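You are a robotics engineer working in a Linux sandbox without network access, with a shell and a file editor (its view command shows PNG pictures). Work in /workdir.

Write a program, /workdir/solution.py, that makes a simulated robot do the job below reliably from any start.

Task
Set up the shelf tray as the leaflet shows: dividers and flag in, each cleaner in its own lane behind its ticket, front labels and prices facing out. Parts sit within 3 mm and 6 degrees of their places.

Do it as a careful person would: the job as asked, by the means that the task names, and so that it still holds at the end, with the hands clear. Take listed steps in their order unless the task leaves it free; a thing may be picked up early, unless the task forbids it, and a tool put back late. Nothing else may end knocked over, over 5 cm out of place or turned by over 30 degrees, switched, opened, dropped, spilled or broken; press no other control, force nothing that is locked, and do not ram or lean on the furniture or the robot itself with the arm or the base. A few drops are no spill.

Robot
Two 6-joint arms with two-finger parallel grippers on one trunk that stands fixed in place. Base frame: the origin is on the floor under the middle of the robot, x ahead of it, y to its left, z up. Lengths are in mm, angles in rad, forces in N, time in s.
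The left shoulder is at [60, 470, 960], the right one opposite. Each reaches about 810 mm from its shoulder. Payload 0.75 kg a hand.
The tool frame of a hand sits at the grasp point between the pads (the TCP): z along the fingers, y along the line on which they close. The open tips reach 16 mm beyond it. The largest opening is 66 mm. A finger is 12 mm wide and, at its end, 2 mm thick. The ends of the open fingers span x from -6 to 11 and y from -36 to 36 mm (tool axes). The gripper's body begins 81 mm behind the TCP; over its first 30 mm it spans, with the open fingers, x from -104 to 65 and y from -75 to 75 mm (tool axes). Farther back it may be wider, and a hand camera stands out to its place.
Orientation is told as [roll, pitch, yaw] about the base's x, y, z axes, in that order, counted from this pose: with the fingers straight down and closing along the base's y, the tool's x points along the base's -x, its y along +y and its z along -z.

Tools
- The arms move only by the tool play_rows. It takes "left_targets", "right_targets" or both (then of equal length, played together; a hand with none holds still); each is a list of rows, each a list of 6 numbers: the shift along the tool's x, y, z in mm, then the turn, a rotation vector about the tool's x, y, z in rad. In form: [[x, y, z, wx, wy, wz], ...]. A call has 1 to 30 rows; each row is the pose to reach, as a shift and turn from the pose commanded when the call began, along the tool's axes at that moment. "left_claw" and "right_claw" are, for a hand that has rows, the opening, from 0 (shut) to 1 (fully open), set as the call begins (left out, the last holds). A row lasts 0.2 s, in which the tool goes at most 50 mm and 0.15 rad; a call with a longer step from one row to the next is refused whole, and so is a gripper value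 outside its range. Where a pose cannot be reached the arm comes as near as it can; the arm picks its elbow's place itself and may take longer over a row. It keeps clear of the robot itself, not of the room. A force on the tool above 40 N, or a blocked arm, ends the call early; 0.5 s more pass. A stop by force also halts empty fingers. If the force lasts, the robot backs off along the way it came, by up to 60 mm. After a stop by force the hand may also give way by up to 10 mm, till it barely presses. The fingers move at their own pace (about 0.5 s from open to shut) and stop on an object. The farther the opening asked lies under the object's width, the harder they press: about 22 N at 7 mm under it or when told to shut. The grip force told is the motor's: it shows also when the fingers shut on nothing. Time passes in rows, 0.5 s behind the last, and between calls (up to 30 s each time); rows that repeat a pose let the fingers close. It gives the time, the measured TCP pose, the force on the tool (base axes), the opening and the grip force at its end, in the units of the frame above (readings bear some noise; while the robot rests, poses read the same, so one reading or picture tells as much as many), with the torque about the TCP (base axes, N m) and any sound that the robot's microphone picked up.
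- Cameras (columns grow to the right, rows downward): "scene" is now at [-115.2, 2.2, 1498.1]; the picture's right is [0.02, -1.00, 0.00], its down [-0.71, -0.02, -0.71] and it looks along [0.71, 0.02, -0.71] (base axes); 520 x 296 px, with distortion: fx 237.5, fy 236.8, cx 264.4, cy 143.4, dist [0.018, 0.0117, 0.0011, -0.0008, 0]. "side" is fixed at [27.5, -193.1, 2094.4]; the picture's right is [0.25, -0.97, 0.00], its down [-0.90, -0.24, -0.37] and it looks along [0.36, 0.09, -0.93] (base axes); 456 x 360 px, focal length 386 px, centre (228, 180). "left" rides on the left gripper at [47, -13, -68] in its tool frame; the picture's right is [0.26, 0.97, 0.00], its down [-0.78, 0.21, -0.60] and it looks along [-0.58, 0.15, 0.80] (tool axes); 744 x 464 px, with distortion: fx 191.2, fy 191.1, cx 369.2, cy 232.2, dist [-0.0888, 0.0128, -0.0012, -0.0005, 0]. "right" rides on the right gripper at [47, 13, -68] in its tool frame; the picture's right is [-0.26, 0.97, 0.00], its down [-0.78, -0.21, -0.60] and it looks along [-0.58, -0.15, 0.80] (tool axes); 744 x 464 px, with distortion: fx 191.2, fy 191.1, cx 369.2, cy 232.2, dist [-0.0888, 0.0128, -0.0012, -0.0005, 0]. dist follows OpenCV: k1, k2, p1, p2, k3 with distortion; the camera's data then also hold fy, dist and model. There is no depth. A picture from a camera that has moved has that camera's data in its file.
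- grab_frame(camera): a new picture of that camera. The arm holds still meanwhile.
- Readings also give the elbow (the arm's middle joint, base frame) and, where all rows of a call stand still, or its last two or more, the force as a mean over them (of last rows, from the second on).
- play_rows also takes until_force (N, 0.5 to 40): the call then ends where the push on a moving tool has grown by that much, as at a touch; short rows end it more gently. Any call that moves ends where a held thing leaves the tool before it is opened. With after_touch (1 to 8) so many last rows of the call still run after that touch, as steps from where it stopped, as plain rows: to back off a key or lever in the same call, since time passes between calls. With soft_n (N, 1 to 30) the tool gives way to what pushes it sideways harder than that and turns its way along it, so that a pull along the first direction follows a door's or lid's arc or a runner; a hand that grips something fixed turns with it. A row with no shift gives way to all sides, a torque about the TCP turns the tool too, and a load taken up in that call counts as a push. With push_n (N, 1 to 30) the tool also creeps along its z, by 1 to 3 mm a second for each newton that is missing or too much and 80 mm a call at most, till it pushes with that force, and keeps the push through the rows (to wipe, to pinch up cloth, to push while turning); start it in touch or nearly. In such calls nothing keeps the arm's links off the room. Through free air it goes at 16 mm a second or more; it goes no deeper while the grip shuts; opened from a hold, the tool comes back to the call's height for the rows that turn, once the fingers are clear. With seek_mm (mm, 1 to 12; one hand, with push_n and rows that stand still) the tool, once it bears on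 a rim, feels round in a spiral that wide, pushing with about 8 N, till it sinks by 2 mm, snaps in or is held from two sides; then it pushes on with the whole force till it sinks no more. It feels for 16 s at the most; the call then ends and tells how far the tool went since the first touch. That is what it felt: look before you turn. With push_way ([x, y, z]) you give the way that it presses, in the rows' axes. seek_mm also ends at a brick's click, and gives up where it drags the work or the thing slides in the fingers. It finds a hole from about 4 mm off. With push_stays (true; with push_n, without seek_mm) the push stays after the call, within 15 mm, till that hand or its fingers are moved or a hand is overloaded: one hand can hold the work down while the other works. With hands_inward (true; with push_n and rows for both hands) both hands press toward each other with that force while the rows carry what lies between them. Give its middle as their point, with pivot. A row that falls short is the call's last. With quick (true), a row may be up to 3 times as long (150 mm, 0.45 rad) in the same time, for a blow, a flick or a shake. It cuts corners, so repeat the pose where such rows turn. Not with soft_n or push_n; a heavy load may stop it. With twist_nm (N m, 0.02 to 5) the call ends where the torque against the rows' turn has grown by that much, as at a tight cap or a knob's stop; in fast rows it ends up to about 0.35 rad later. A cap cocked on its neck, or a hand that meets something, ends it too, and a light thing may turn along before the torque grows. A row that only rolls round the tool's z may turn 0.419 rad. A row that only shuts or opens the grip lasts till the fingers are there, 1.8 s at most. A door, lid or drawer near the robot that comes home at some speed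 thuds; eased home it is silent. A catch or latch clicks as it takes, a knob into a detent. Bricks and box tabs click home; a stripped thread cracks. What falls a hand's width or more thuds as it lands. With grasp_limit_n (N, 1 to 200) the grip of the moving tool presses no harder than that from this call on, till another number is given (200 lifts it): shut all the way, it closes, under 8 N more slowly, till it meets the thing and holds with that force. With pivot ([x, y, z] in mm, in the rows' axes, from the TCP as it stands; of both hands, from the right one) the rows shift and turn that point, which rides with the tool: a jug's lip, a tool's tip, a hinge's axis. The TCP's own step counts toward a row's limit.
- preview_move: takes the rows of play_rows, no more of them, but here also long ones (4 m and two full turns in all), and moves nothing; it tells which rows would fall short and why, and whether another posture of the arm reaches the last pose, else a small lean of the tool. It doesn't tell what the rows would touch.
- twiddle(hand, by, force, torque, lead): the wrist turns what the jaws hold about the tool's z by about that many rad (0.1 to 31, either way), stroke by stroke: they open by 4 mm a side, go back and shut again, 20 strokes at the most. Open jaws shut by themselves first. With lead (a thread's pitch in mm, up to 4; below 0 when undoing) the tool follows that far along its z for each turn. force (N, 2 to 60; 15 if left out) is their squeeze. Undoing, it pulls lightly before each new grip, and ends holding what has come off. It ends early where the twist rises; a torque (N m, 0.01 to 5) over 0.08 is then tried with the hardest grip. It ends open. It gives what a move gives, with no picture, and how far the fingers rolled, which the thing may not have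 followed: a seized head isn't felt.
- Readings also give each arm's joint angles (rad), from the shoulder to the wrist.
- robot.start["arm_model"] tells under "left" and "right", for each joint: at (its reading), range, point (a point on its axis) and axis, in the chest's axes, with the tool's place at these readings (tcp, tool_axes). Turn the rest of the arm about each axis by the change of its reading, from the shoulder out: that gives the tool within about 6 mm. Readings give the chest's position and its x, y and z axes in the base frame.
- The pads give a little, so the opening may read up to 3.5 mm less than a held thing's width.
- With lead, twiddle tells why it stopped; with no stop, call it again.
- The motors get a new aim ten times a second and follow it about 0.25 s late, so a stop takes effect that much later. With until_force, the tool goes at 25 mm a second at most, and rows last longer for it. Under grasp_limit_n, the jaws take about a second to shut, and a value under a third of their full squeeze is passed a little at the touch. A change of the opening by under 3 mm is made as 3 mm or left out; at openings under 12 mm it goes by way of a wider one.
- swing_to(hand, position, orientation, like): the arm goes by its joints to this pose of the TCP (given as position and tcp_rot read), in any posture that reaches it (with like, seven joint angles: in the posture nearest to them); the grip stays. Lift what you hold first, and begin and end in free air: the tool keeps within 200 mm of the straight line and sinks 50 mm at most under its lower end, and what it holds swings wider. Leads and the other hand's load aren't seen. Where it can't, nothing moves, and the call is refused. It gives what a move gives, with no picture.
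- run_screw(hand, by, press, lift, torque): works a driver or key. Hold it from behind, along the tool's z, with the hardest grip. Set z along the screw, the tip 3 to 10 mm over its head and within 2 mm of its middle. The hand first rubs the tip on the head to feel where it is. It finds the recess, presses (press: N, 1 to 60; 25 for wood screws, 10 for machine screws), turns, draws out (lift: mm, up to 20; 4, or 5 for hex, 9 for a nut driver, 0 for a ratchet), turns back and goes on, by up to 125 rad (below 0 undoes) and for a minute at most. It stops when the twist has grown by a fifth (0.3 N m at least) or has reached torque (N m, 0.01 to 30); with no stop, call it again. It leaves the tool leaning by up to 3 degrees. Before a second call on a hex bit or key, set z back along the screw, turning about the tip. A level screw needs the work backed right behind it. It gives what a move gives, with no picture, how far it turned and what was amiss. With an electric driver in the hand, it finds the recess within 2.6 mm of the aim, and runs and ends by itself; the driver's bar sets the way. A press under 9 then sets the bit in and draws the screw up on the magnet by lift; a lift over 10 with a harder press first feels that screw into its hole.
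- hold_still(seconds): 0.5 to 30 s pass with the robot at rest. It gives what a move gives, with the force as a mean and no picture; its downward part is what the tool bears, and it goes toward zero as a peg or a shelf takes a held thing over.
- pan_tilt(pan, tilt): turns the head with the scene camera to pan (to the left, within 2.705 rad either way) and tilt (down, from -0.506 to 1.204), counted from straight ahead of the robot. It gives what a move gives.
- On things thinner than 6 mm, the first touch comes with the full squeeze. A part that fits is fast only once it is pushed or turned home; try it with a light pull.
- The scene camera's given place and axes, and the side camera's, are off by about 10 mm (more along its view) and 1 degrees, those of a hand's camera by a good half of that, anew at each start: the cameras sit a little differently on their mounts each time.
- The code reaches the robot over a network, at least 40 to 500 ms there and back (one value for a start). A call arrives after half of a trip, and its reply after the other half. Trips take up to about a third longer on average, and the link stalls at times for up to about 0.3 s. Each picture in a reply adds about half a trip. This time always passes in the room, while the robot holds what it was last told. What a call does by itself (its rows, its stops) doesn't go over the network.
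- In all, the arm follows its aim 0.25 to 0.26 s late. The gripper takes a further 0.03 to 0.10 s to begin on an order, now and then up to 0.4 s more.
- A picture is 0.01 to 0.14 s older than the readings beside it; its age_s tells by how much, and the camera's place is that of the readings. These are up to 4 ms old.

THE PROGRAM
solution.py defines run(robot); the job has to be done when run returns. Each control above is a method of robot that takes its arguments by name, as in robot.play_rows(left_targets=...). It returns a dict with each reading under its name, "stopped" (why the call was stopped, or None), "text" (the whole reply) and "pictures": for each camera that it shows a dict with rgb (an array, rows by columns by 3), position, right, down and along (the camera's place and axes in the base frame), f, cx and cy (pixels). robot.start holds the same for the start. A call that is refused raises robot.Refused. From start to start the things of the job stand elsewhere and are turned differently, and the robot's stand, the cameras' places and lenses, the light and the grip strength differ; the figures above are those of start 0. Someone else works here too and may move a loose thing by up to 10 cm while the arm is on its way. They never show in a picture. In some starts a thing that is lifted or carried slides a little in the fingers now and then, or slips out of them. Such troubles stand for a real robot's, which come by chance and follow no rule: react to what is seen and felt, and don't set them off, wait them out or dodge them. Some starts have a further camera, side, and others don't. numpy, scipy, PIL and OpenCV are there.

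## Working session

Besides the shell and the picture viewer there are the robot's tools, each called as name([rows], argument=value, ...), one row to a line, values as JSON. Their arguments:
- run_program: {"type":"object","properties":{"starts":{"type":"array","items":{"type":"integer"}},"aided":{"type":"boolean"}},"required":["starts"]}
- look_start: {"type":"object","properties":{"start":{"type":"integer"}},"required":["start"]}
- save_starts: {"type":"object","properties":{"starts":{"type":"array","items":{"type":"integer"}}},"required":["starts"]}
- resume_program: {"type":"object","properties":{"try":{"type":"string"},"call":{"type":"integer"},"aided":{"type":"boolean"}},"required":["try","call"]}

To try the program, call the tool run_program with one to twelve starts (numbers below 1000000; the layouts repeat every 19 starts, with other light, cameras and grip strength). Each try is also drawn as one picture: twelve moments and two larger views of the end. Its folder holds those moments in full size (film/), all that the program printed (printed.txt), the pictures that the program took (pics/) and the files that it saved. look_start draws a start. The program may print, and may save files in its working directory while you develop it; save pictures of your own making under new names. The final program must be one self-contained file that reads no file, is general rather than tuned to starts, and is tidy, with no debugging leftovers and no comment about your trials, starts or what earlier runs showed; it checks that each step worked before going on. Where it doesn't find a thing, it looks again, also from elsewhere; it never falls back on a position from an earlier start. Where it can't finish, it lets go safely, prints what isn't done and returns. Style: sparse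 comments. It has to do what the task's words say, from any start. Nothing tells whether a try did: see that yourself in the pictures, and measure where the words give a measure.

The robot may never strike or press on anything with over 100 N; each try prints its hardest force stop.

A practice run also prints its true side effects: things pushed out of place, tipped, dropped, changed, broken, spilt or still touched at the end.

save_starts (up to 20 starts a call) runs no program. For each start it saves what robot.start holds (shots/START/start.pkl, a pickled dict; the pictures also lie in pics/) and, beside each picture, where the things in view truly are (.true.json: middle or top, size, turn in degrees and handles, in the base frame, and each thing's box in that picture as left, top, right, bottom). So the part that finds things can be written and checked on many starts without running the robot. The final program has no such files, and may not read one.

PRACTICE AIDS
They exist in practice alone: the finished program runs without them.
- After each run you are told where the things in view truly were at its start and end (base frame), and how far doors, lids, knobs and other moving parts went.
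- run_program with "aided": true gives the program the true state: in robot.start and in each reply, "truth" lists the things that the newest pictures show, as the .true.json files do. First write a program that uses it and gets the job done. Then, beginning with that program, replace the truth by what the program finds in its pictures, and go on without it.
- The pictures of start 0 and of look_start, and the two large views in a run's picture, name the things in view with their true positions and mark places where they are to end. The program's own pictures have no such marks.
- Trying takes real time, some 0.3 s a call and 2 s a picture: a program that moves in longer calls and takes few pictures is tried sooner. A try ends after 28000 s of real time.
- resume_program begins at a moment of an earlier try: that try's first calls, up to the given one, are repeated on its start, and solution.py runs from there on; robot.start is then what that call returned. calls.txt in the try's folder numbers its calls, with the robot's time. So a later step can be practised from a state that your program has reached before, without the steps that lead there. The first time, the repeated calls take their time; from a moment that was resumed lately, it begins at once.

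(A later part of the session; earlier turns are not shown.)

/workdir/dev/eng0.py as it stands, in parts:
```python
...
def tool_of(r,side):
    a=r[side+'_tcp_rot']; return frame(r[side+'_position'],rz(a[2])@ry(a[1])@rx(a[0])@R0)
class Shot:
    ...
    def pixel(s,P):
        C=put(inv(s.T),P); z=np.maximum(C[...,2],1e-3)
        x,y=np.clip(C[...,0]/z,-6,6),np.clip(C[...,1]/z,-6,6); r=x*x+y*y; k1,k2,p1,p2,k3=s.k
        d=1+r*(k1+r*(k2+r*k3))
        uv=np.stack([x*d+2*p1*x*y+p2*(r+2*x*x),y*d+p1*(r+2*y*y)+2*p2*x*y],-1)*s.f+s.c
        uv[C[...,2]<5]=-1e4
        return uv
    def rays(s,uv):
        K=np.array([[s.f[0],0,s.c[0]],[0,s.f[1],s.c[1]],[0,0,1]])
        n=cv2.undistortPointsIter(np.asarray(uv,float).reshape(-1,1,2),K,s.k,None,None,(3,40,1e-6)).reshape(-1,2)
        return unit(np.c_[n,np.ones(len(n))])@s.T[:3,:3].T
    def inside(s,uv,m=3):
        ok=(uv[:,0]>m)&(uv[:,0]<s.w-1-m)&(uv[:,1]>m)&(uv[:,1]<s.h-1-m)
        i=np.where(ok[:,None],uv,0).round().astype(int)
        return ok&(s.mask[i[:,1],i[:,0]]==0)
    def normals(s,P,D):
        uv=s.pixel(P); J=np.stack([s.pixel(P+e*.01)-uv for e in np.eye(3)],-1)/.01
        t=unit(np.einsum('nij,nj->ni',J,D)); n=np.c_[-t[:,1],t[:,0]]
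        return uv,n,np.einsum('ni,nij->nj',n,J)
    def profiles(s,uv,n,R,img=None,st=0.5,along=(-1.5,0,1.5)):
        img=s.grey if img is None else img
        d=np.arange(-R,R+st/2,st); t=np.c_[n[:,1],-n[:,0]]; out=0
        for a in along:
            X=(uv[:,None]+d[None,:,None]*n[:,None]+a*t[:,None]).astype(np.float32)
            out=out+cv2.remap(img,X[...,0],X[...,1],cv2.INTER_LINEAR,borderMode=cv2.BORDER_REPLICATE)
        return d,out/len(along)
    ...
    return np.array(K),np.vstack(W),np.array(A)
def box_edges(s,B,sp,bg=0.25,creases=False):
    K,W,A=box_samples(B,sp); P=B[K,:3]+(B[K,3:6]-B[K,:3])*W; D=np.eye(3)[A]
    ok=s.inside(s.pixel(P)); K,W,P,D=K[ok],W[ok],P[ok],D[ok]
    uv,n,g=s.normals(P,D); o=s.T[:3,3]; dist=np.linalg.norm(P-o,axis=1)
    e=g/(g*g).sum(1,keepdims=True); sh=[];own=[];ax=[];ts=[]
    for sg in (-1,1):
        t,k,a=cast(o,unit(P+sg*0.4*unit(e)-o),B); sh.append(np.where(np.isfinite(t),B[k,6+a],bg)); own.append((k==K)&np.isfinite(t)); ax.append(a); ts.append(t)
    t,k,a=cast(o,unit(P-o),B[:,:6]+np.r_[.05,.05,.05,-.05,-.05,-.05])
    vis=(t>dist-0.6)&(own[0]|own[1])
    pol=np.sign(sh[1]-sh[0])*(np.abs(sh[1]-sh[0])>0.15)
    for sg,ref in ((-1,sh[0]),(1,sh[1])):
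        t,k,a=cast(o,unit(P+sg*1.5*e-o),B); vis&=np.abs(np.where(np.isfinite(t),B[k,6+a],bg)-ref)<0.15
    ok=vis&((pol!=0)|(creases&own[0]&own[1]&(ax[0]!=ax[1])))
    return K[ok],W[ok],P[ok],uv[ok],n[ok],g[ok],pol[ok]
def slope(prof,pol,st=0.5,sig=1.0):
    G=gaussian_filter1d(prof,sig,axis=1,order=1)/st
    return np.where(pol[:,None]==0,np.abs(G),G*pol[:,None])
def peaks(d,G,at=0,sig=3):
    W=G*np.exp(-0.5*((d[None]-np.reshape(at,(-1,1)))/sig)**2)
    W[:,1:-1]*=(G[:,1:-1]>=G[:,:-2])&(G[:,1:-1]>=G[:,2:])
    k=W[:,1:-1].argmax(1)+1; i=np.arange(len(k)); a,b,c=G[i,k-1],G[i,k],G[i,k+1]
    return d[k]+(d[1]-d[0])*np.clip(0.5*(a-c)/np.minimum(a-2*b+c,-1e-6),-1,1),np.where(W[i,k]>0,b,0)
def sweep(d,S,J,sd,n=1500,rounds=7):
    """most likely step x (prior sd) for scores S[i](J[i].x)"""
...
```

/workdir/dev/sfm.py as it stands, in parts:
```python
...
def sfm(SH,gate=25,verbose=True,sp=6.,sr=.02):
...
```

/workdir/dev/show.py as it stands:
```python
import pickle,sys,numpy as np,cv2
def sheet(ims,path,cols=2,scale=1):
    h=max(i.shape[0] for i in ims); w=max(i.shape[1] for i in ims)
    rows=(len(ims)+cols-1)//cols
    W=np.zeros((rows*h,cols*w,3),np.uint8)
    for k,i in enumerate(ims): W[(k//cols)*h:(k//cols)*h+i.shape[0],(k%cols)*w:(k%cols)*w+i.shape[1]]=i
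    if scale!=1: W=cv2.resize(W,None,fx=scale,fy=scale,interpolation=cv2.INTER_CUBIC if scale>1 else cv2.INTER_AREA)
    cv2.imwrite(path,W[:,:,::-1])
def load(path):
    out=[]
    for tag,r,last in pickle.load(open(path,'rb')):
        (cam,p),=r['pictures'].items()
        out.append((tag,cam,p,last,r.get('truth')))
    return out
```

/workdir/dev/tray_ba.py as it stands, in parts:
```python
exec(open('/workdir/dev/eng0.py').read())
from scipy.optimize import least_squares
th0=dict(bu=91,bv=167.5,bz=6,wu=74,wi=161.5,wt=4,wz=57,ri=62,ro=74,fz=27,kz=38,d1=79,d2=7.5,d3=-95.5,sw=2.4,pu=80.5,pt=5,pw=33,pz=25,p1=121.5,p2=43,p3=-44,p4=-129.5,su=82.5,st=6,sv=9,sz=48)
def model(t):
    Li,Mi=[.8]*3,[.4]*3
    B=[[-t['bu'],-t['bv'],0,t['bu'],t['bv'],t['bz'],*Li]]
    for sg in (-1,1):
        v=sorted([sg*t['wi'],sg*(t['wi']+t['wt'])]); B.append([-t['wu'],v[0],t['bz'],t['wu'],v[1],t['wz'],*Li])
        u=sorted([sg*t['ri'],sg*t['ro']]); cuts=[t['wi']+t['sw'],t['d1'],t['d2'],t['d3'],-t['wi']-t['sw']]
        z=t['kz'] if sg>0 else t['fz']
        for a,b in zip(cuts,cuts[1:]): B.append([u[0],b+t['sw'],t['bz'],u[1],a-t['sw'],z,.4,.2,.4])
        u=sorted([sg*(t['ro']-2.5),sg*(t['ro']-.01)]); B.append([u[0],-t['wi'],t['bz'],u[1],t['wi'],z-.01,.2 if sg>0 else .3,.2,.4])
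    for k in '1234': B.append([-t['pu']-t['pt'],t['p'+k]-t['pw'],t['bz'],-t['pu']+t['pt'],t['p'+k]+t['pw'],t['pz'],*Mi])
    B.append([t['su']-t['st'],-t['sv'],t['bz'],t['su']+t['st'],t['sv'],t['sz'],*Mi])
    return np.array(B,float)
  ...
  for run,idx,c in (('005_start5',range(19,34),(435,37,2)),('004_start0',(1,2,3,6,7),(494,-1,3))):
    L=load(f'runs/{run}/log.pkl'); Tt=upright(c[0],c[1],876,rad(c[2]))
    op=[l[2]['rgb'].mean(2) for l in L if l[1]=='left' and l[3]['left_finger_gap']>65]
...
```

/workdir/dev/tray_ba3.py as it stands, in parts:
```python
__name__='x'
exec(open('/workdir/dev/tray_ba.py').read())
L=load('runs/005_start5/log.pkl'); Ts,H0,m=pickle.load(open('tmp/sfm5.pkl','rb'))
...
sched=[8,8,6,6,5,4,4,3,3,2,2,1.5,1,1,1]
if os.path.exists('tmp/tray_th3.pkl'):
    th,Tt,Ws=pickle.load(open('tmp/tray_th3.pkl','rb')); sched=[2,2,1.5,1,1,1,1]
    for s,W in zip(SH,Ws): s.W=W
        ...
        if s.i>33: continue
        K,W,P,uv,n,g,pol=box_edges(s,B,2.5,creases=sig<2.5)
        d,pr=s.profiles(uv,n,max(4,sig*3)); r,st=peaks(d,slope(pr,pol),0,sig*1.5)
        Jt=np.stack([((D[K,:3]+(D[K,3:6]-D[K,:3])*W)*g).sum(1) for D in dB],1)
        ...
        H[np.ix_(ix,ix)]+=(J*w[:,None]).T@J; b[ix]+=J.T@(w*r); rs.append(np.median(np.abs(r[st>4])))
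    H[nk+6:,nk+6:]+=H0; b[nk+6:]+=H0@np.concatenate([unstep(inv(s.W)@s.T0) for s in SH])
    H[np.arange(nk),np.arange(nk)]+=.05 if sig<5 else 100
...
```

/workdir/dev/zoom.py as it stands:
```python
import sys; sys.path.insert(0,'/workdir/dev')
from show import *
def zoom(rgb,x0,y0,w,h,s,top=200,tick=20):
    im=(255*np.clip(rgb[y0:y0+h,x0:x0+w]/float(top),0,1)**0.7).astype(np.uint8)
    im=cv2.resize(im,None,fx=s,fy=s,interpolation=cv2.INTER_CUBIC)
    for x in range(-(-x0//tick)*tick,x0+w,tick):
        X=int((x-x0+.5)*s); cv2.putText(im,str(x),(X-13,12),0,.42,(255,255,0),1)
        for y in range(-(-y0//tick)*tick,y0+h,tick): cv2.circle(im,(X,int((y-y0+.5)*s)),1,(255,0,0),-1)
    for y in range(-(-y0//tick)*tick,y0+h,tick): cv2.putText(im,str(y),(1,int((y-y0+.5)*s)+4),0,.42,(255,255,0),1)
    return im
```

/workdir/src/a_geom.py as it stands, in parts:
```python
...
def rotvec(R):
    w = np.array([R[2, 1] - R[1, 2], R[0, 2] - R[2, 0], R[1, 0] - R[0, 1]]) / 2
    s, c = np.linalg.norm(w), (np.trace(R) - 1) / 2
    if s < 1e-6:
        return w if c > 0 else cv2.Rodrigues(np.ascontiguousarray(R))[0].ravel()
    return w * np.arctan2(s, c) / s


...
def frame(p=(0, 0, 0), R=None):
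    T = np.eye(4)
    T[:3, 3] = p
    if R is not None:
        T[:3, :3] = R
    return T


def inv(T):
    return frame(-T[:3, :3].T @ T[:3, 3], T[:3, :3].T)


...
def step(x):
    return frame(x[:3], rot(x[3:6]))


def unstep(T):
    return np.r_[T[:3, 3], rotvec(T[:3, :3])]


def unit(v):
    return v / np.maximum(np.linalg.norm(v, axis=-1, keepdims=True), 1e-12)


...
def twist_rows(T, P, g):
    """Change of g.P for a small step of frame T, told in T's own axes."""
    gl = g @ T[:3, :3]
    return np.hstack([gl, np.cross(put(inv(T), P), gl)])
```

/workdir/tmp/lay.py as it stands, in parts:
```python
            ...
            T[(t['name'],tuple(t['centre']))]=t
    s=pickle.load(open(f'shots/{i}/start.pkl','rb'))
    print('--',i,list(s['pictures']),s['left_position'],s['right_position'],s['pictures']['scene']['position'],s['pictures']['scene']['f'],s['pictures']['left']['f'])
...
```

View /workdir/tmp/a.png

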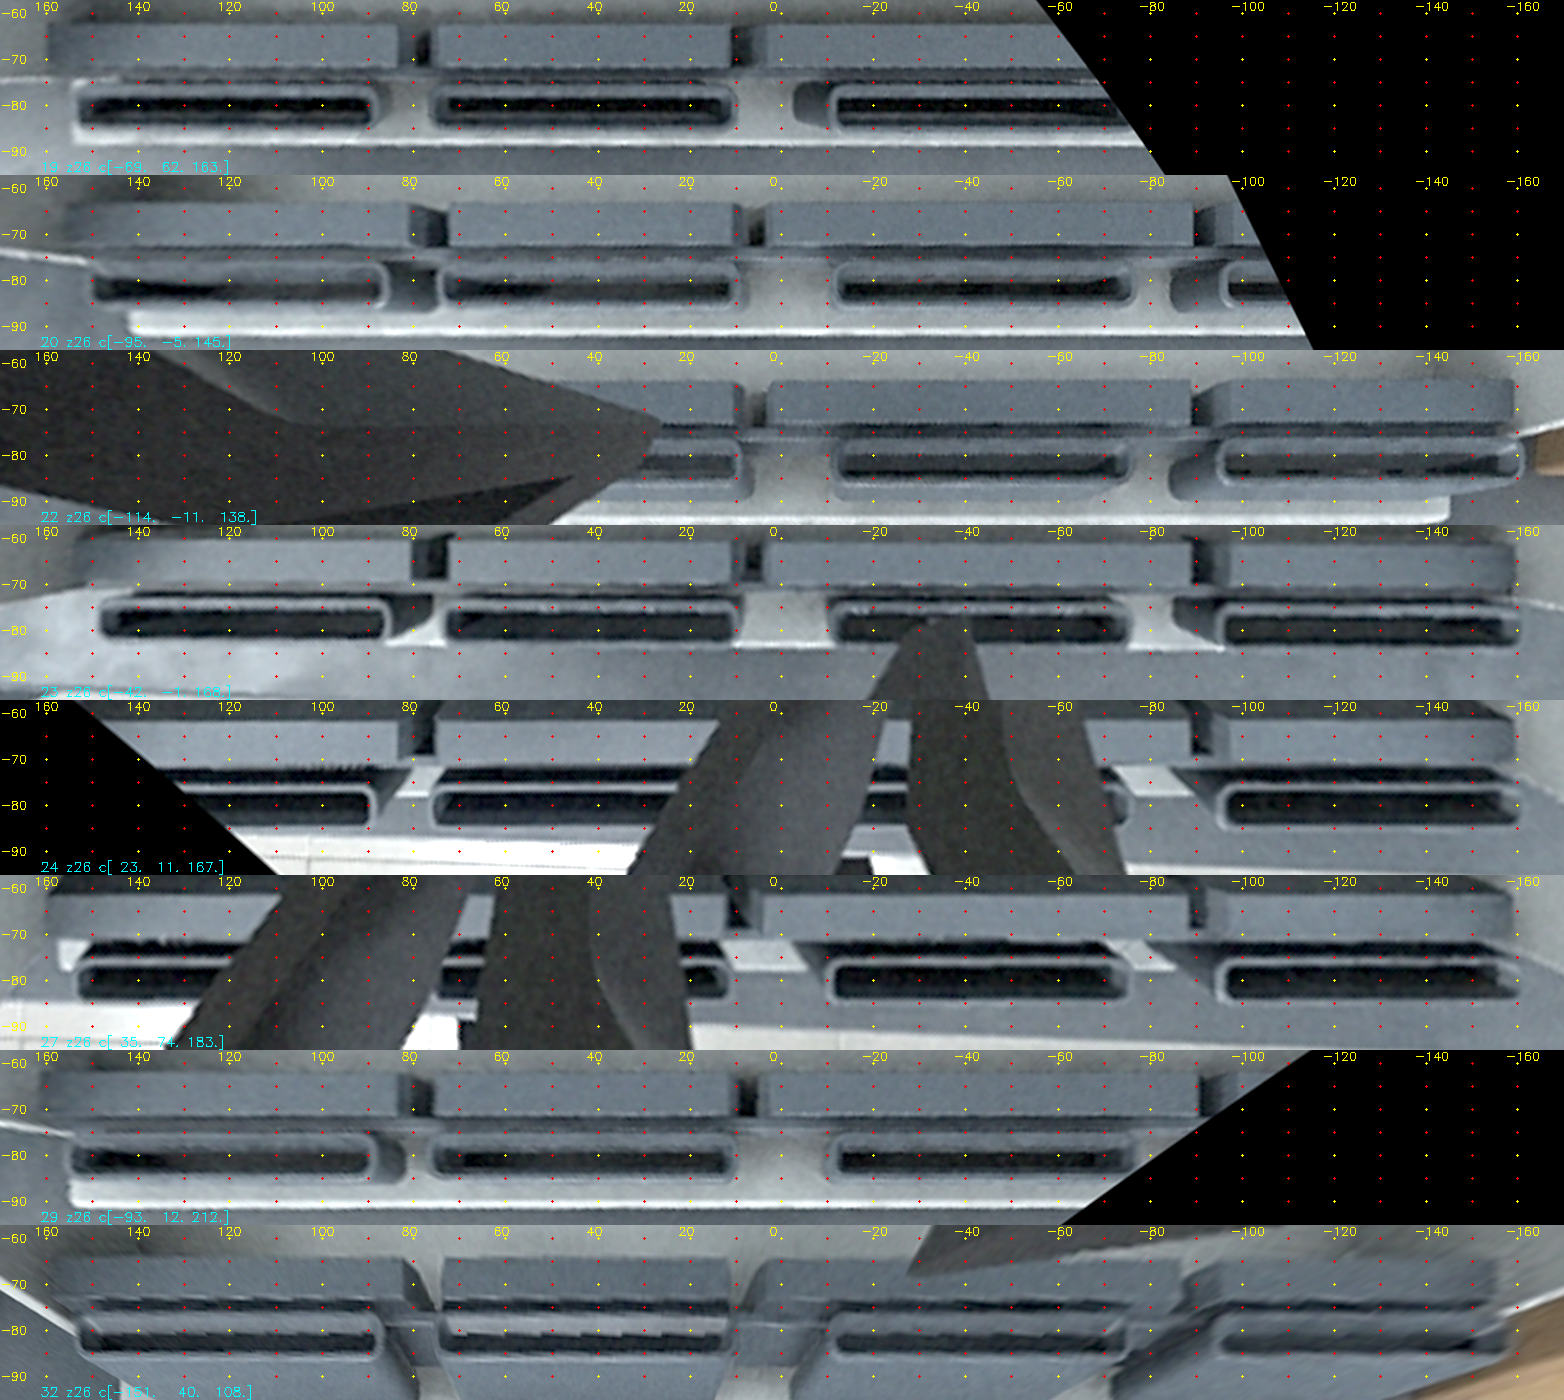

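```bash
cd /workdir; python3 - <<'E'
s=open('dev/tray_ba.py').read()
s=s.replace("B=[[-t['bu'],-t['bv'],0,","B=[[-t['bu'],-t['bv'],t['b0'],").replace("th0=dict(","th0=dict(b0=4,")
s=s.replace(".2 if sg>0 else .3,.2,.4])",".2 if sg>0 else .4,.4,.4])").replace("z,.4,.2,.4])","z,.4,.2 if sg>0 else .3,.4])")
open('dev/tray_ba.py','w').write(s)
import pickle,numpy as np
th,Tt,Ws=pickle.load(open('tmp/tray_th3.pkl','rb'))
th.update(b0=4,bz=12,wz=57,fz=28,kz=41.5,pz=29,sz=48.5,pu=80.5,pt=5,pw=33,p1=121.5,p2=43,p3=-44,p4=-128.8,su=82,ro=74,ri=62.5,wt=3.5)
Tt[:3,3]-=4.2*Tt[:3,2]
pickle.dump((th,Tt,Ws),open('tmp/tray_th3.pkl','wb'))
s=open('dev/tray_ba3.py').read()
s=s.replace("creases=sig<2.5","creases=False").replace("sched=[2,2,1.5,1,1,1,1]","sched=[3,3,2,2,1.5,1,1,1,1]")
s=s.replace("d,pr=s.profiles(uv,n,max(4,sig*3));","d,pr=s.profiles(uv,n,max(4,sig*3)); lit=(B[K,6]>.7)|(P[:,0]<0); pr=np.where(lit[:,None],np.maximum(pr,np.percentile(pr,90)*.45),pr);")
s=s.replace("H[nk+6:,nk+6:]+=H0; b[nk+6:]+=H0@","H[nk+6:,nk+6:]+=.3*H0; b[nk+6:]+=.3*H0@")
open('dev/tray_ba3.py','w').write(s)
E
python3 dev/tray_ba3.py bv,bu,wt,pt,st,sv,bz,pz,pu,fz;  python3 dev/tray_ba3.py bv,bu,st,sv,bz,pz,wt
```

```text
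{'wu': (74.48, 0.08), 'wi': (161.84, 0.13), 'wz': (57.33, 0.11), 'ri': (62.03, 0.06), 'ro': (73.99, 0.1), 'kz': (39.69, 0.12), 'd1': (79.32, 0.13), 'd2': (7.38, 0.14), 'd3': (-94.68, 0.15), 'sw': (2.64, 0.05), 'pw': (32.95, 0.15), 'p1': (120.92, 0.33), 'p2': (43.6, 0.25), 'p3': (-43.36, 0.25), 'p4': (-128.44, 0.35), 'su': (81.47, 0.34), 'sz': (47.29, 0.31), 'b0': (4.14, 0.16)}
[0.19 0.21 0.17 0.32 0.52 0.44 0.88 0.44 0.46 0.23 0.19 0.13 0.22 0.18 0.16]
[436.14  35.48 879.24  -0.01  -0.01   0.04]
{'wu': (74.4, 0.08), 'wi': (161.45, 0.13), 'wz': (57.84, 0.13), 'ri': (62.1, 0.06), 'ro': (73.81, 0.06), 'fz': (29.21, 0.16), 'kz': (39.93, 0.11), 'd1': (79.09, 0.13), 'd2': (7.2, 0.13), 'd3': (-94.73, 0.15), 'sw': (2.63, 0.05), 'pu': (81.33, 0.05), 'pt': (3.49, 0.04), 'pw': (32.83, 0.14), 'p1': (120.96, 0.3), 'p2': (43.26, 0.23), 'p3': (-43.37, 0.23), 'p4': (-128.94, 0.39), 'su': (81.63, 0.33), 'sz': (47.22, 0.32), 'b0': (5.24, 0.19)}
[0.41 0.23 0.18 0.36 0.48 0.51 0.86 0.53 0.5  0.37 0.21 0.16 0.21 0.15 0.16]
[436.35  35.54 879.07  -0.01  -0.01   0.04]
```

View /workdir/tmp/a.png

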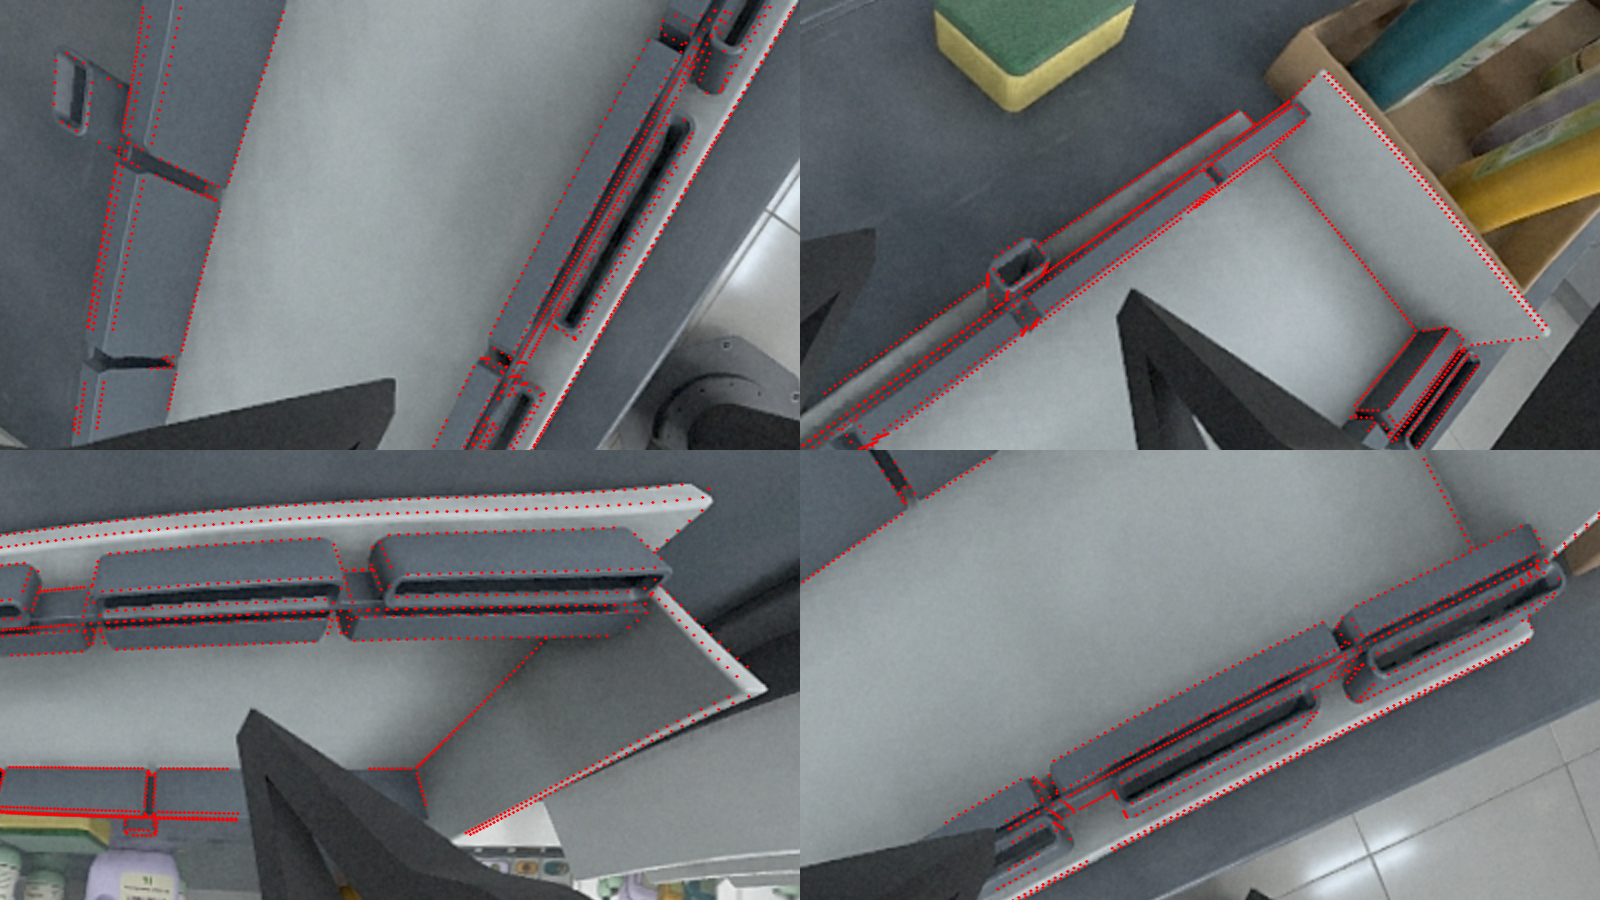

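```bash
cd /workdir
python3 - <<'E'
import sys; sys.path.insert(0,'dev')
from zoom import *
L=load('runs/005_start5/log.pkl')
print([L[i][3]['left_finger_gap'] for i in (2,4,6,8)])
op=np.percentile([l[2]['rgb'] for l in L[19:]],80,axis=0)
sheet([zoom(op,0,160,744,304,2.1,150,40),zoom(L[6][2]['rgb'],0,160,744,304,2.1,170,40)],'tmp/a.png',1)
E
```

```text
[66.0, 44.0, 22.0, 0.0]
```

View /workdir/tmp/a.png

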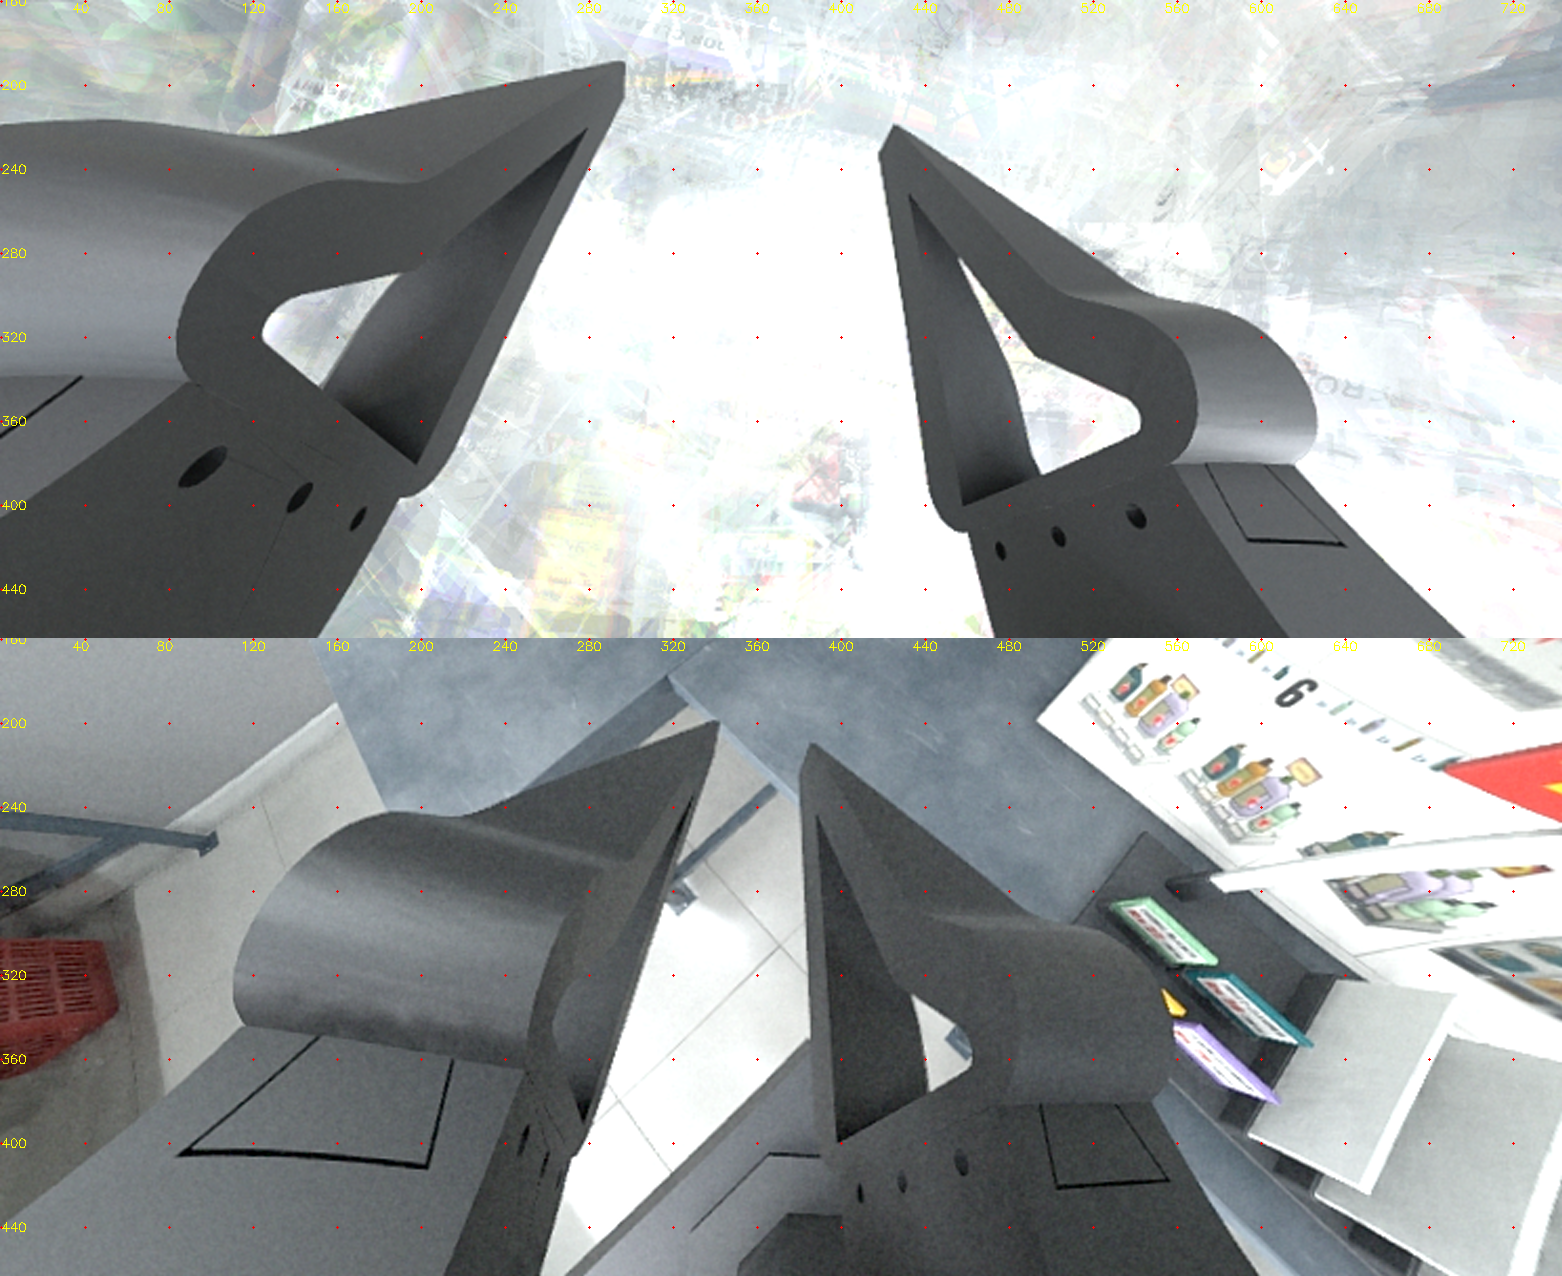

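```bash
cd /workdir; cat > dev/fing1.py <<'E'
exec(open('/workdir/dev/eng0.py').read())
from scipy.optimize import least_squares
L=load('runs/005_start5/log.pkl'); s=Shot(L[2][2]); M0=inv(tool_of(L[2][3],'left'))@s.T
obs={(66,-1):dict(A=(296.7,189),B=(296.7,205.7),apex=(278.6,220.5),fb=(197.6,380),h1=(95.7,381.9),h2=(142.4,396.6),h3=(170,406.2),j=(90,341),bf=(190,396.2),k=(195.7,288)),
(66,1):dict(A=(425.7,219),B=(418.1,232.4),apex=(432.9,251.9),fb=(458.1,400),h1=(540.5,405.2),h2=(503.8,415.2),h3=(475.7,421.9),j=(556.7,380.5),oj=(616.7,380.5),bf=(460.5,412.9),k=(493.3,328.6),r1=(593.8,416.7),r2=(640,419.5)),
(22,-1):dict(A=(341.9,198.5),apex=(329,234.3),j=(249.5,364.7),oj=(116.2,344.7),r1=(203.3,411),r2=(85.2,405.7),h1=(249,398.5)),
(22,1):dict(A=(385.7,209.5),B=(380.5,224.8),apex=(388.6,243.8),fb=(398.1,399.5),h1=(457.1,409),h2=(429,418.6),h3=(409,423.8),oj=(548.1,380.5),r1=(503.3,421),r2=(555.7,418.1))}
names=sorted({k for o in obs.values() for k in o})
def res(x):
    s.T=M0@step(x[:6]); P=x[6:].reshape(-1,3); r=[x[:3]/6,x[3:6]/.02]
    for (g,sg),o in obs.items():
        for k,uv in o.items():
            p=P[names.index(k)]; r.append((s.pixel(np.array([[p[0],sg*(p[1]+g/2),p[2]]]))[0]-uv)/.5)
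    return np.concatenate(r)
x=least_squares(res,np.r_[np.zeros(6),np.tile([0,0,-20.],len(names))]).x
print(x[:3],np.degrees(x[3:6]),np.std(res(x)[6:])*.5); print((M0@step(x[:6])))
for k,p in zip(names,x[6:].reshape(-1,3)): print(k,p)
s.T=M0@step(x[:6])
def back(uv,g,sg,y):
    d=s.rays(np.array([uv]))[0]; o=s.T[:3,3]; t=(sg*(g/2+y)-o[1])/d[1]; p=o+t*d; return p[[0,2]]
def D(X,Y): return (X/2.1-.5,160+Y/2.1-.5)
for nm,uv in dict(far1=D(905,330),far2=D(930,485),near1=D(1062,292),bulge1=D(1150,318),bulge2=D(1196,400),hole1=D(1125,396),hole2=D(1141,420),hole3=D(1120,443),hole4=D(1042,475),basefar=D(993,635),basenear=D(1288,635)).items(): print(nm,back(uv,66,1,0.5))
for nm,uv in dict(far1=D(500,342),far2=D(445,457),near1=D(430,180),bulge1=D(280,196),bulge2=D(178,345),hole1=D(298,296),hole2=D(262,335),hole4=D(322,386),basefar=D(318,635),basenear=D(2,515)).items(): print(nm,back(uv,66,-1,0.5))
def tri(items):
    A=[];b=[]
    for (X1,Y1,X2,Y2,g,sg) in items:
        d=s.rays(np.array([D(X1,Y1),D(X2,Y2)])); n=unit(np.cross(d[0],d[1])); o=s.T[:3,3]
        A.append([n[0],n[1]*sg,n[2]]); b.append(n@o-n[1]*sg*g/2)
    A=np.array(A);b=np.array(b)
    return [np.r_[np.linalg.lstsq(A[:,:2],b-A[:,2]*z,rcond=None)[0],z] for z in (16,0,-20,-40,-60)]
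print('outer',tri([(600,66,300,131,66,-1),(905,131,1130,282,66,1),(700,727-638,510,795-638,22,-1),(825,752-638,1020,905-638,22,1)]))
print('far',tri([(620,105,450,447,66,-1),(880,163,928,475,66,1),(712,760-638,590,1110-638,22,-1),(800,790-638,811,1050-638,22,1)]))
print('baseout',tri([(1300,468,1462,634,66,1),(240,1030-638,2,1218-638,22,-1),(1156,1106-638,1260,1270-638,22,1)]))
print('basefar',tri([(398,500,318,635,66,-1),(969,537,993,635,66,1),(570,1160-638,543,1270-638,22,-1)]))
E
python3 dev/fing1.py
```

```text
[2.6  0.56 0.41] [-0.12  0.29  0.36] 0.38935271181088427
[[  0.25  -0.77  -0.58  47.62]
 [  0.97   0.2    0.16  -9.89]
 [ -0.01  -0.6    0.8  -67.66]
 [  0.     0.     0.     1.  ]]
A [ 2.69  0.39 16.96]
B [-6.94  0.22 17.07]
apex [-4.5   2.48 -1.48]
bf [-23.69   7.12 -58.36]
fb [-23.39   7.32 -54.71]
h1 [  6.01   7.84 -61.6 ]
h2 [ -5.78   7.56 -61.56]
h3 [-18.21   7.82 -61.33]
j [ 12.69   7.99 -58.51]
k [  4.37   6.35 -42.87]
oj [ 13.47  26.14 -58.79]
r1 [ 13.05  11.15 -64.45]
r2 [ 12.85  23.49 -64.53]
far1 [-17.16 -27.47]
far2 [-21.02 -52.45]
near1 [ 17.3  -41.75]
bulge1 [ 24.22 -49.47]
bulge2 [ 23.15 -56.69]
hole1 [ 17.37 -53.91]
hole2 [ 17.53 -56.2 ]
hole3 [ 14.21 -57.11]
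hole4 [  2.73 -56.85]
basefar [-14.69 -69.55]
basenear [ 17.94 -69.04]
far1 [-12.87 -41.4 ]
far2 [-13.85 -55.44]
near1 [ 19.08 -42.72]
bulge1 [ 26.95 -53.05]
bulge2 [ 23.34 -59.93]
hole1 [ 20.37 -55.38]
hole2 [ 20.13 -57.86]
hole4 [ 12.67 -57.79]
basefar [ -8.07 -68.96]
basenear [ 21.25 -64.78]
outer [array([ 2.53,  1.8 , 16.  ]), array([5.56, 9.23, 0.  ]), array([  9.35,  18.5 , -20.  ]), array([ 13.14,  27.78, -40.  ]), array([ 16.93,  37.06, -60.  ])]
far [array([-7.43,  0.22, 16.  ]), array([-13.64,   2.04,   0.  ]), array([-21.4 ,   4.32, -20.  ]), array([-29.16,   6.59, -40.  ]), array([-36.92,   8.87, -60.  ])]
baseout [array([22.42, 14.08, 16.  ]), array([20.55, 16.65,  0.  ]), array([ 18.2 ,  19.85, -20.  ]), array([ 15.86,  23.06, -40.  ]), array([ 13.52,  26.26, -60.  ])]
basefar [array([-27.66,  10.75,  16.  ]), array([-27.08,  10.13,   0.  ]), array([-26.35,   9.35, -20.  ]), array([-25.63,   8.57, -40.  ]), array([-24.9 ,   7.79, -60.  ])]
```

```bash
cd /workdir; cat > dev/fing2.py <<'E'
exec(open('/workdir/dev/eng0.py').read())
E=np.array([[2.9,2.5,14.5,10.5,21.5,-27],[-7.6,.4,14.5,-23.5,6.5,-47],[1.8,.4,17,-6,.25,17],[13.5,26.2,-60,13.3,26.4,-66],[-23.7,7.2,-61,-23.7,7.3,-72],[-2,7.4,-54.8,6,7.5,-55],[2.6,5.6,-34.5,4.1,6.2,-41.5]],float)
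NS=[30,36,5,8,8,6,5]
# dark side: a point inside the finger for each line
IN=np.array([[-3,4,-5],[0,5,-15],[-2,1,5],[0,12,-64],[0,12,-66],[2,8,-62],[12,7,-40]],float)
groups=[]
def nominal(side):
    sg=1 if side=='left' else -1
    al=unit(np.array([-.577,sg*.1525,.8025])); ri=np.array([sg*.2558,.9667,0]); ri=unit(ri-al*(ri@al))
    return frame((47.3,-13*sg,-67.9),np.array([ri,np.cross(al,ri),al]).T)
for i in range(19):
    st=pickle.load(open(f'shots/{i}/start.pkl','rb'))
    for side in ('left','right'): groups.append(dict(side=side,name=i,S=[(Shot(st['pictures'][side]),st[side+'_finger_gap'])]))
for run,k in (('005_start5',5),('004_start0',0)):
    L=load(f'runs/{run}/log.pkl')
    for side in ('left','right'):
        g=groups[2*k+(side=='right')]; ls=[l for l in L if l[1]==side]
        op=[l for l in ls if l[3][side+'_finger_gap']>65]
        p=dict(op[0][2]); p['rgb']=np.percentile([l[2]['rgb'] for l in op],80,axis=0).astype(np.uint8); g['S']+=[(Shot(p),66.)]*2
        g['S']+=[(Shot(l[2]),l[3][side+'_finger_gap']) for l in ls if l[0]=='fing']
def samples(s,gap,E):
    K=np.repeat(np.arange(len(E)),NS); t=np.concatenate([(np.arange(n)+.5)/n for n in NS])[:,None]
    out=[]
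    for sg in (-1,1):
        f=lambda P:(P+[0,gap/2,0])*[1,sg,1]
        P=f(E[K,:3]*(1-t)+E[K,3:]*t); D=unit((E[K,3:]-E[K,:3])*[1,sg,1])
        uv,n,g=s.normals(P,D); pol=np.sign(((uv-s.pixel(f(IN[K])))*n).sum(1))
        side=(s.T[1,3]-P[:,1])*-sg
        ok=s.inside(uv,6)&np.where(np.isin(K,(1,2,4)),side>8,True)&np.where(K>=5,side>np.where(K==5,18,36),True)
        out.append([a[ok] for a in (K,t[:,0],P,uv,n,g,pol,np.full(len(K),sg))])
    return [np.concatenate(a) for a in zip(*out)]
for g in groups:
    g['M']=nominal(g['side'])
    for R,sd in ((70,1),(25,.35),(8,.1)):
        SS,JJ=[],[]
        for s,gap in g['S']:
            s.T=g['M']; K,t,P,uv,n,gg,pol,sg=samples(s,gap,E); d,pr=s.profiles(uv,n,R)
            SS.append(np.tanh(np.clip(slope(np.log(pr+15)*50,pol,sig=2),-2,None)/8)); JJ.append(-twist_rows(s.T,P,gg))
        x,sc=sweep(d,np.vstack(SS),np.vstack(JJ),np.r_[[4.]*3,[.012]*3]*sd); g['M']=g['M']@step(x)
ne=E.size
for sig in (3,3,2,2,1.5,1,1,.7,.7,.7):
    H=np.zeros((ne+6*len(groups),)*2); b=np.zeros(len(H)); rs=[]
    for j,g in enumerate(groups):
        ix=np.r_[np.arange(ne),ne+6*j+np.arange(6)]; rr=[]
        for s,gap in g['S']:
            s.T=g['M']; K,t,P,uv,n,gg,pol,sg=samples(s,gap,E); d,pr=s.profiles(uv,n,max(4,3*sig)); r,st=peaks(d,slope(pr,pol),0,1.5*sig)
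            Je=np.zeros((len(K),len(E),6)); gm=gg*np.c_[0*sg+1,sg,0*sg+1]; Je[np.arange(len(K)),K]=np.c_[gm*(1-t[:,None]),gm*t[:,None]]
            J=np.hstack([Je.reshape(len(K),-1),-twist_rows(s.T,P,gg)]); w=np.clip(st/10,0,1)**2/(1+(r/sig*2)**2)/sig**2
            H[np.ix_(ix,ix)]+=(J*w[:,None]).T@J; b[ix]+=J.T@(w*r); rr+=list(np.abs(r[st>5]))
        rs.append(np.median(rr)); pw=1/np.r_[[3.]*3,[.008]*3]**2; H[ix[ne:],ix[ne:]]+=pw; b[ix[ne:]]+=pw*unstep(inv(g['M'])@nominal(g['side']))
    for k in range(len(E)):
        D=unit(E[k,3:]-E[k,:3])
        for o in (0,3): H[6*k+o:6*k+o+3,6*k+o:6*k+o+3]+=100*np.outer(D,D)+.3*np.eye(3)
    x=np.linalg.solve(H,b); E+=x[:ne].reshape(E.shape)
    for j,g in enumerate(groups): g['M']=g['M']@step(x[ne+6*j:ne+6*j+6])
print(E); print(np.array(rs))
X=np.array([np.r_[g['M'][:3,3]-nominal(g['side'])[:3,3],np.degrees(rotvec(g['M'][:3,:3]@nominal(g['side'])[:3,:3].T))] for g in groups])
print(X[:12]); print(X.mean(0),X.std(0),np.abs(X).max(0))
pickle.dump((E,{(g['name'],g['side']):g['M'] for g in groups}),open('tmp/fing.pkl','wb'))
E
time python3 dev/fing2.py
```

```text
[[  8.15   1.1   14.99  17.16  17.81 -27.26]
 [ -1.45   0.01  12.74 -21.6    5.15 -47.67]
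 [  2.43  -0.26  13.79  -5.11   0.7   11.66]
 [ 19.49  25.46 -59.53  19.92  25.22 -65.65]
 [-16.97   6.6  -60.62 -16.85   6.57 -71.78]
 [ -1.72   8.9  -50.55   6.33   9.01 -50.51]
 [  8.63   3.74 -33.32   9.87   4.63 -40.36]]
[0.08 0.14 0.14 0.11 0.09 0.18 0.13 0.12 0.19 0.1  0.13 0.18 0.08 0.08 0.14 0.12 0.18 0.33 0.11 0.14 0.1  0.11 0.22 0.1  0.12 0.09 0.11 0.21 0.13 0.61 0.14 0.22 0.08
 0.11 0.11 0.12 0.17 0.11]
[[ 6.01  2.78 -8.47 -0.09  0.61 -0.11]
 [ 4.96  1.44 -8.77 -0.45  0.24  0.08]
 [ 3.39  3.13 -0.61  0.66 -0.14  0.02]
 [-2.03 -0.66  0.01 -0.4  -0.02  0.06]
 [ 0.29  4.14 -0.88 -0.51  0.68  0.61]
 [-6.51  1.1  10.54 -0.57  0.49 -0.15]
 [ 9.17 -1.78 -9.17 -0.37  0.16 -0.35]
 [ 1.16 -5.84 -6.34 -0.39 -0.38 -0.11]
 [ 5.91  4.87 -0.88  0.13  0.19 -0.39]
 [ 0.37 -5.13 -3.11 -0.4  -0.25  0.36]
 [ 6.41  3.23 -3.28 -0.3  -0.23  0.01]
 [ 5.18 -1.9  -9.47 -0.19 -0.09  0.25]]
[-0.02  0.32  0.03 -0.16  0.   -0.02] [4.55 3.14 5.84 0.31 0.38 0.27] [ 9.17  6.69 12.09  0.76  1.34  0.61]
real	0m4.027s
user	0m5.995s
sys	0m0.329s
```

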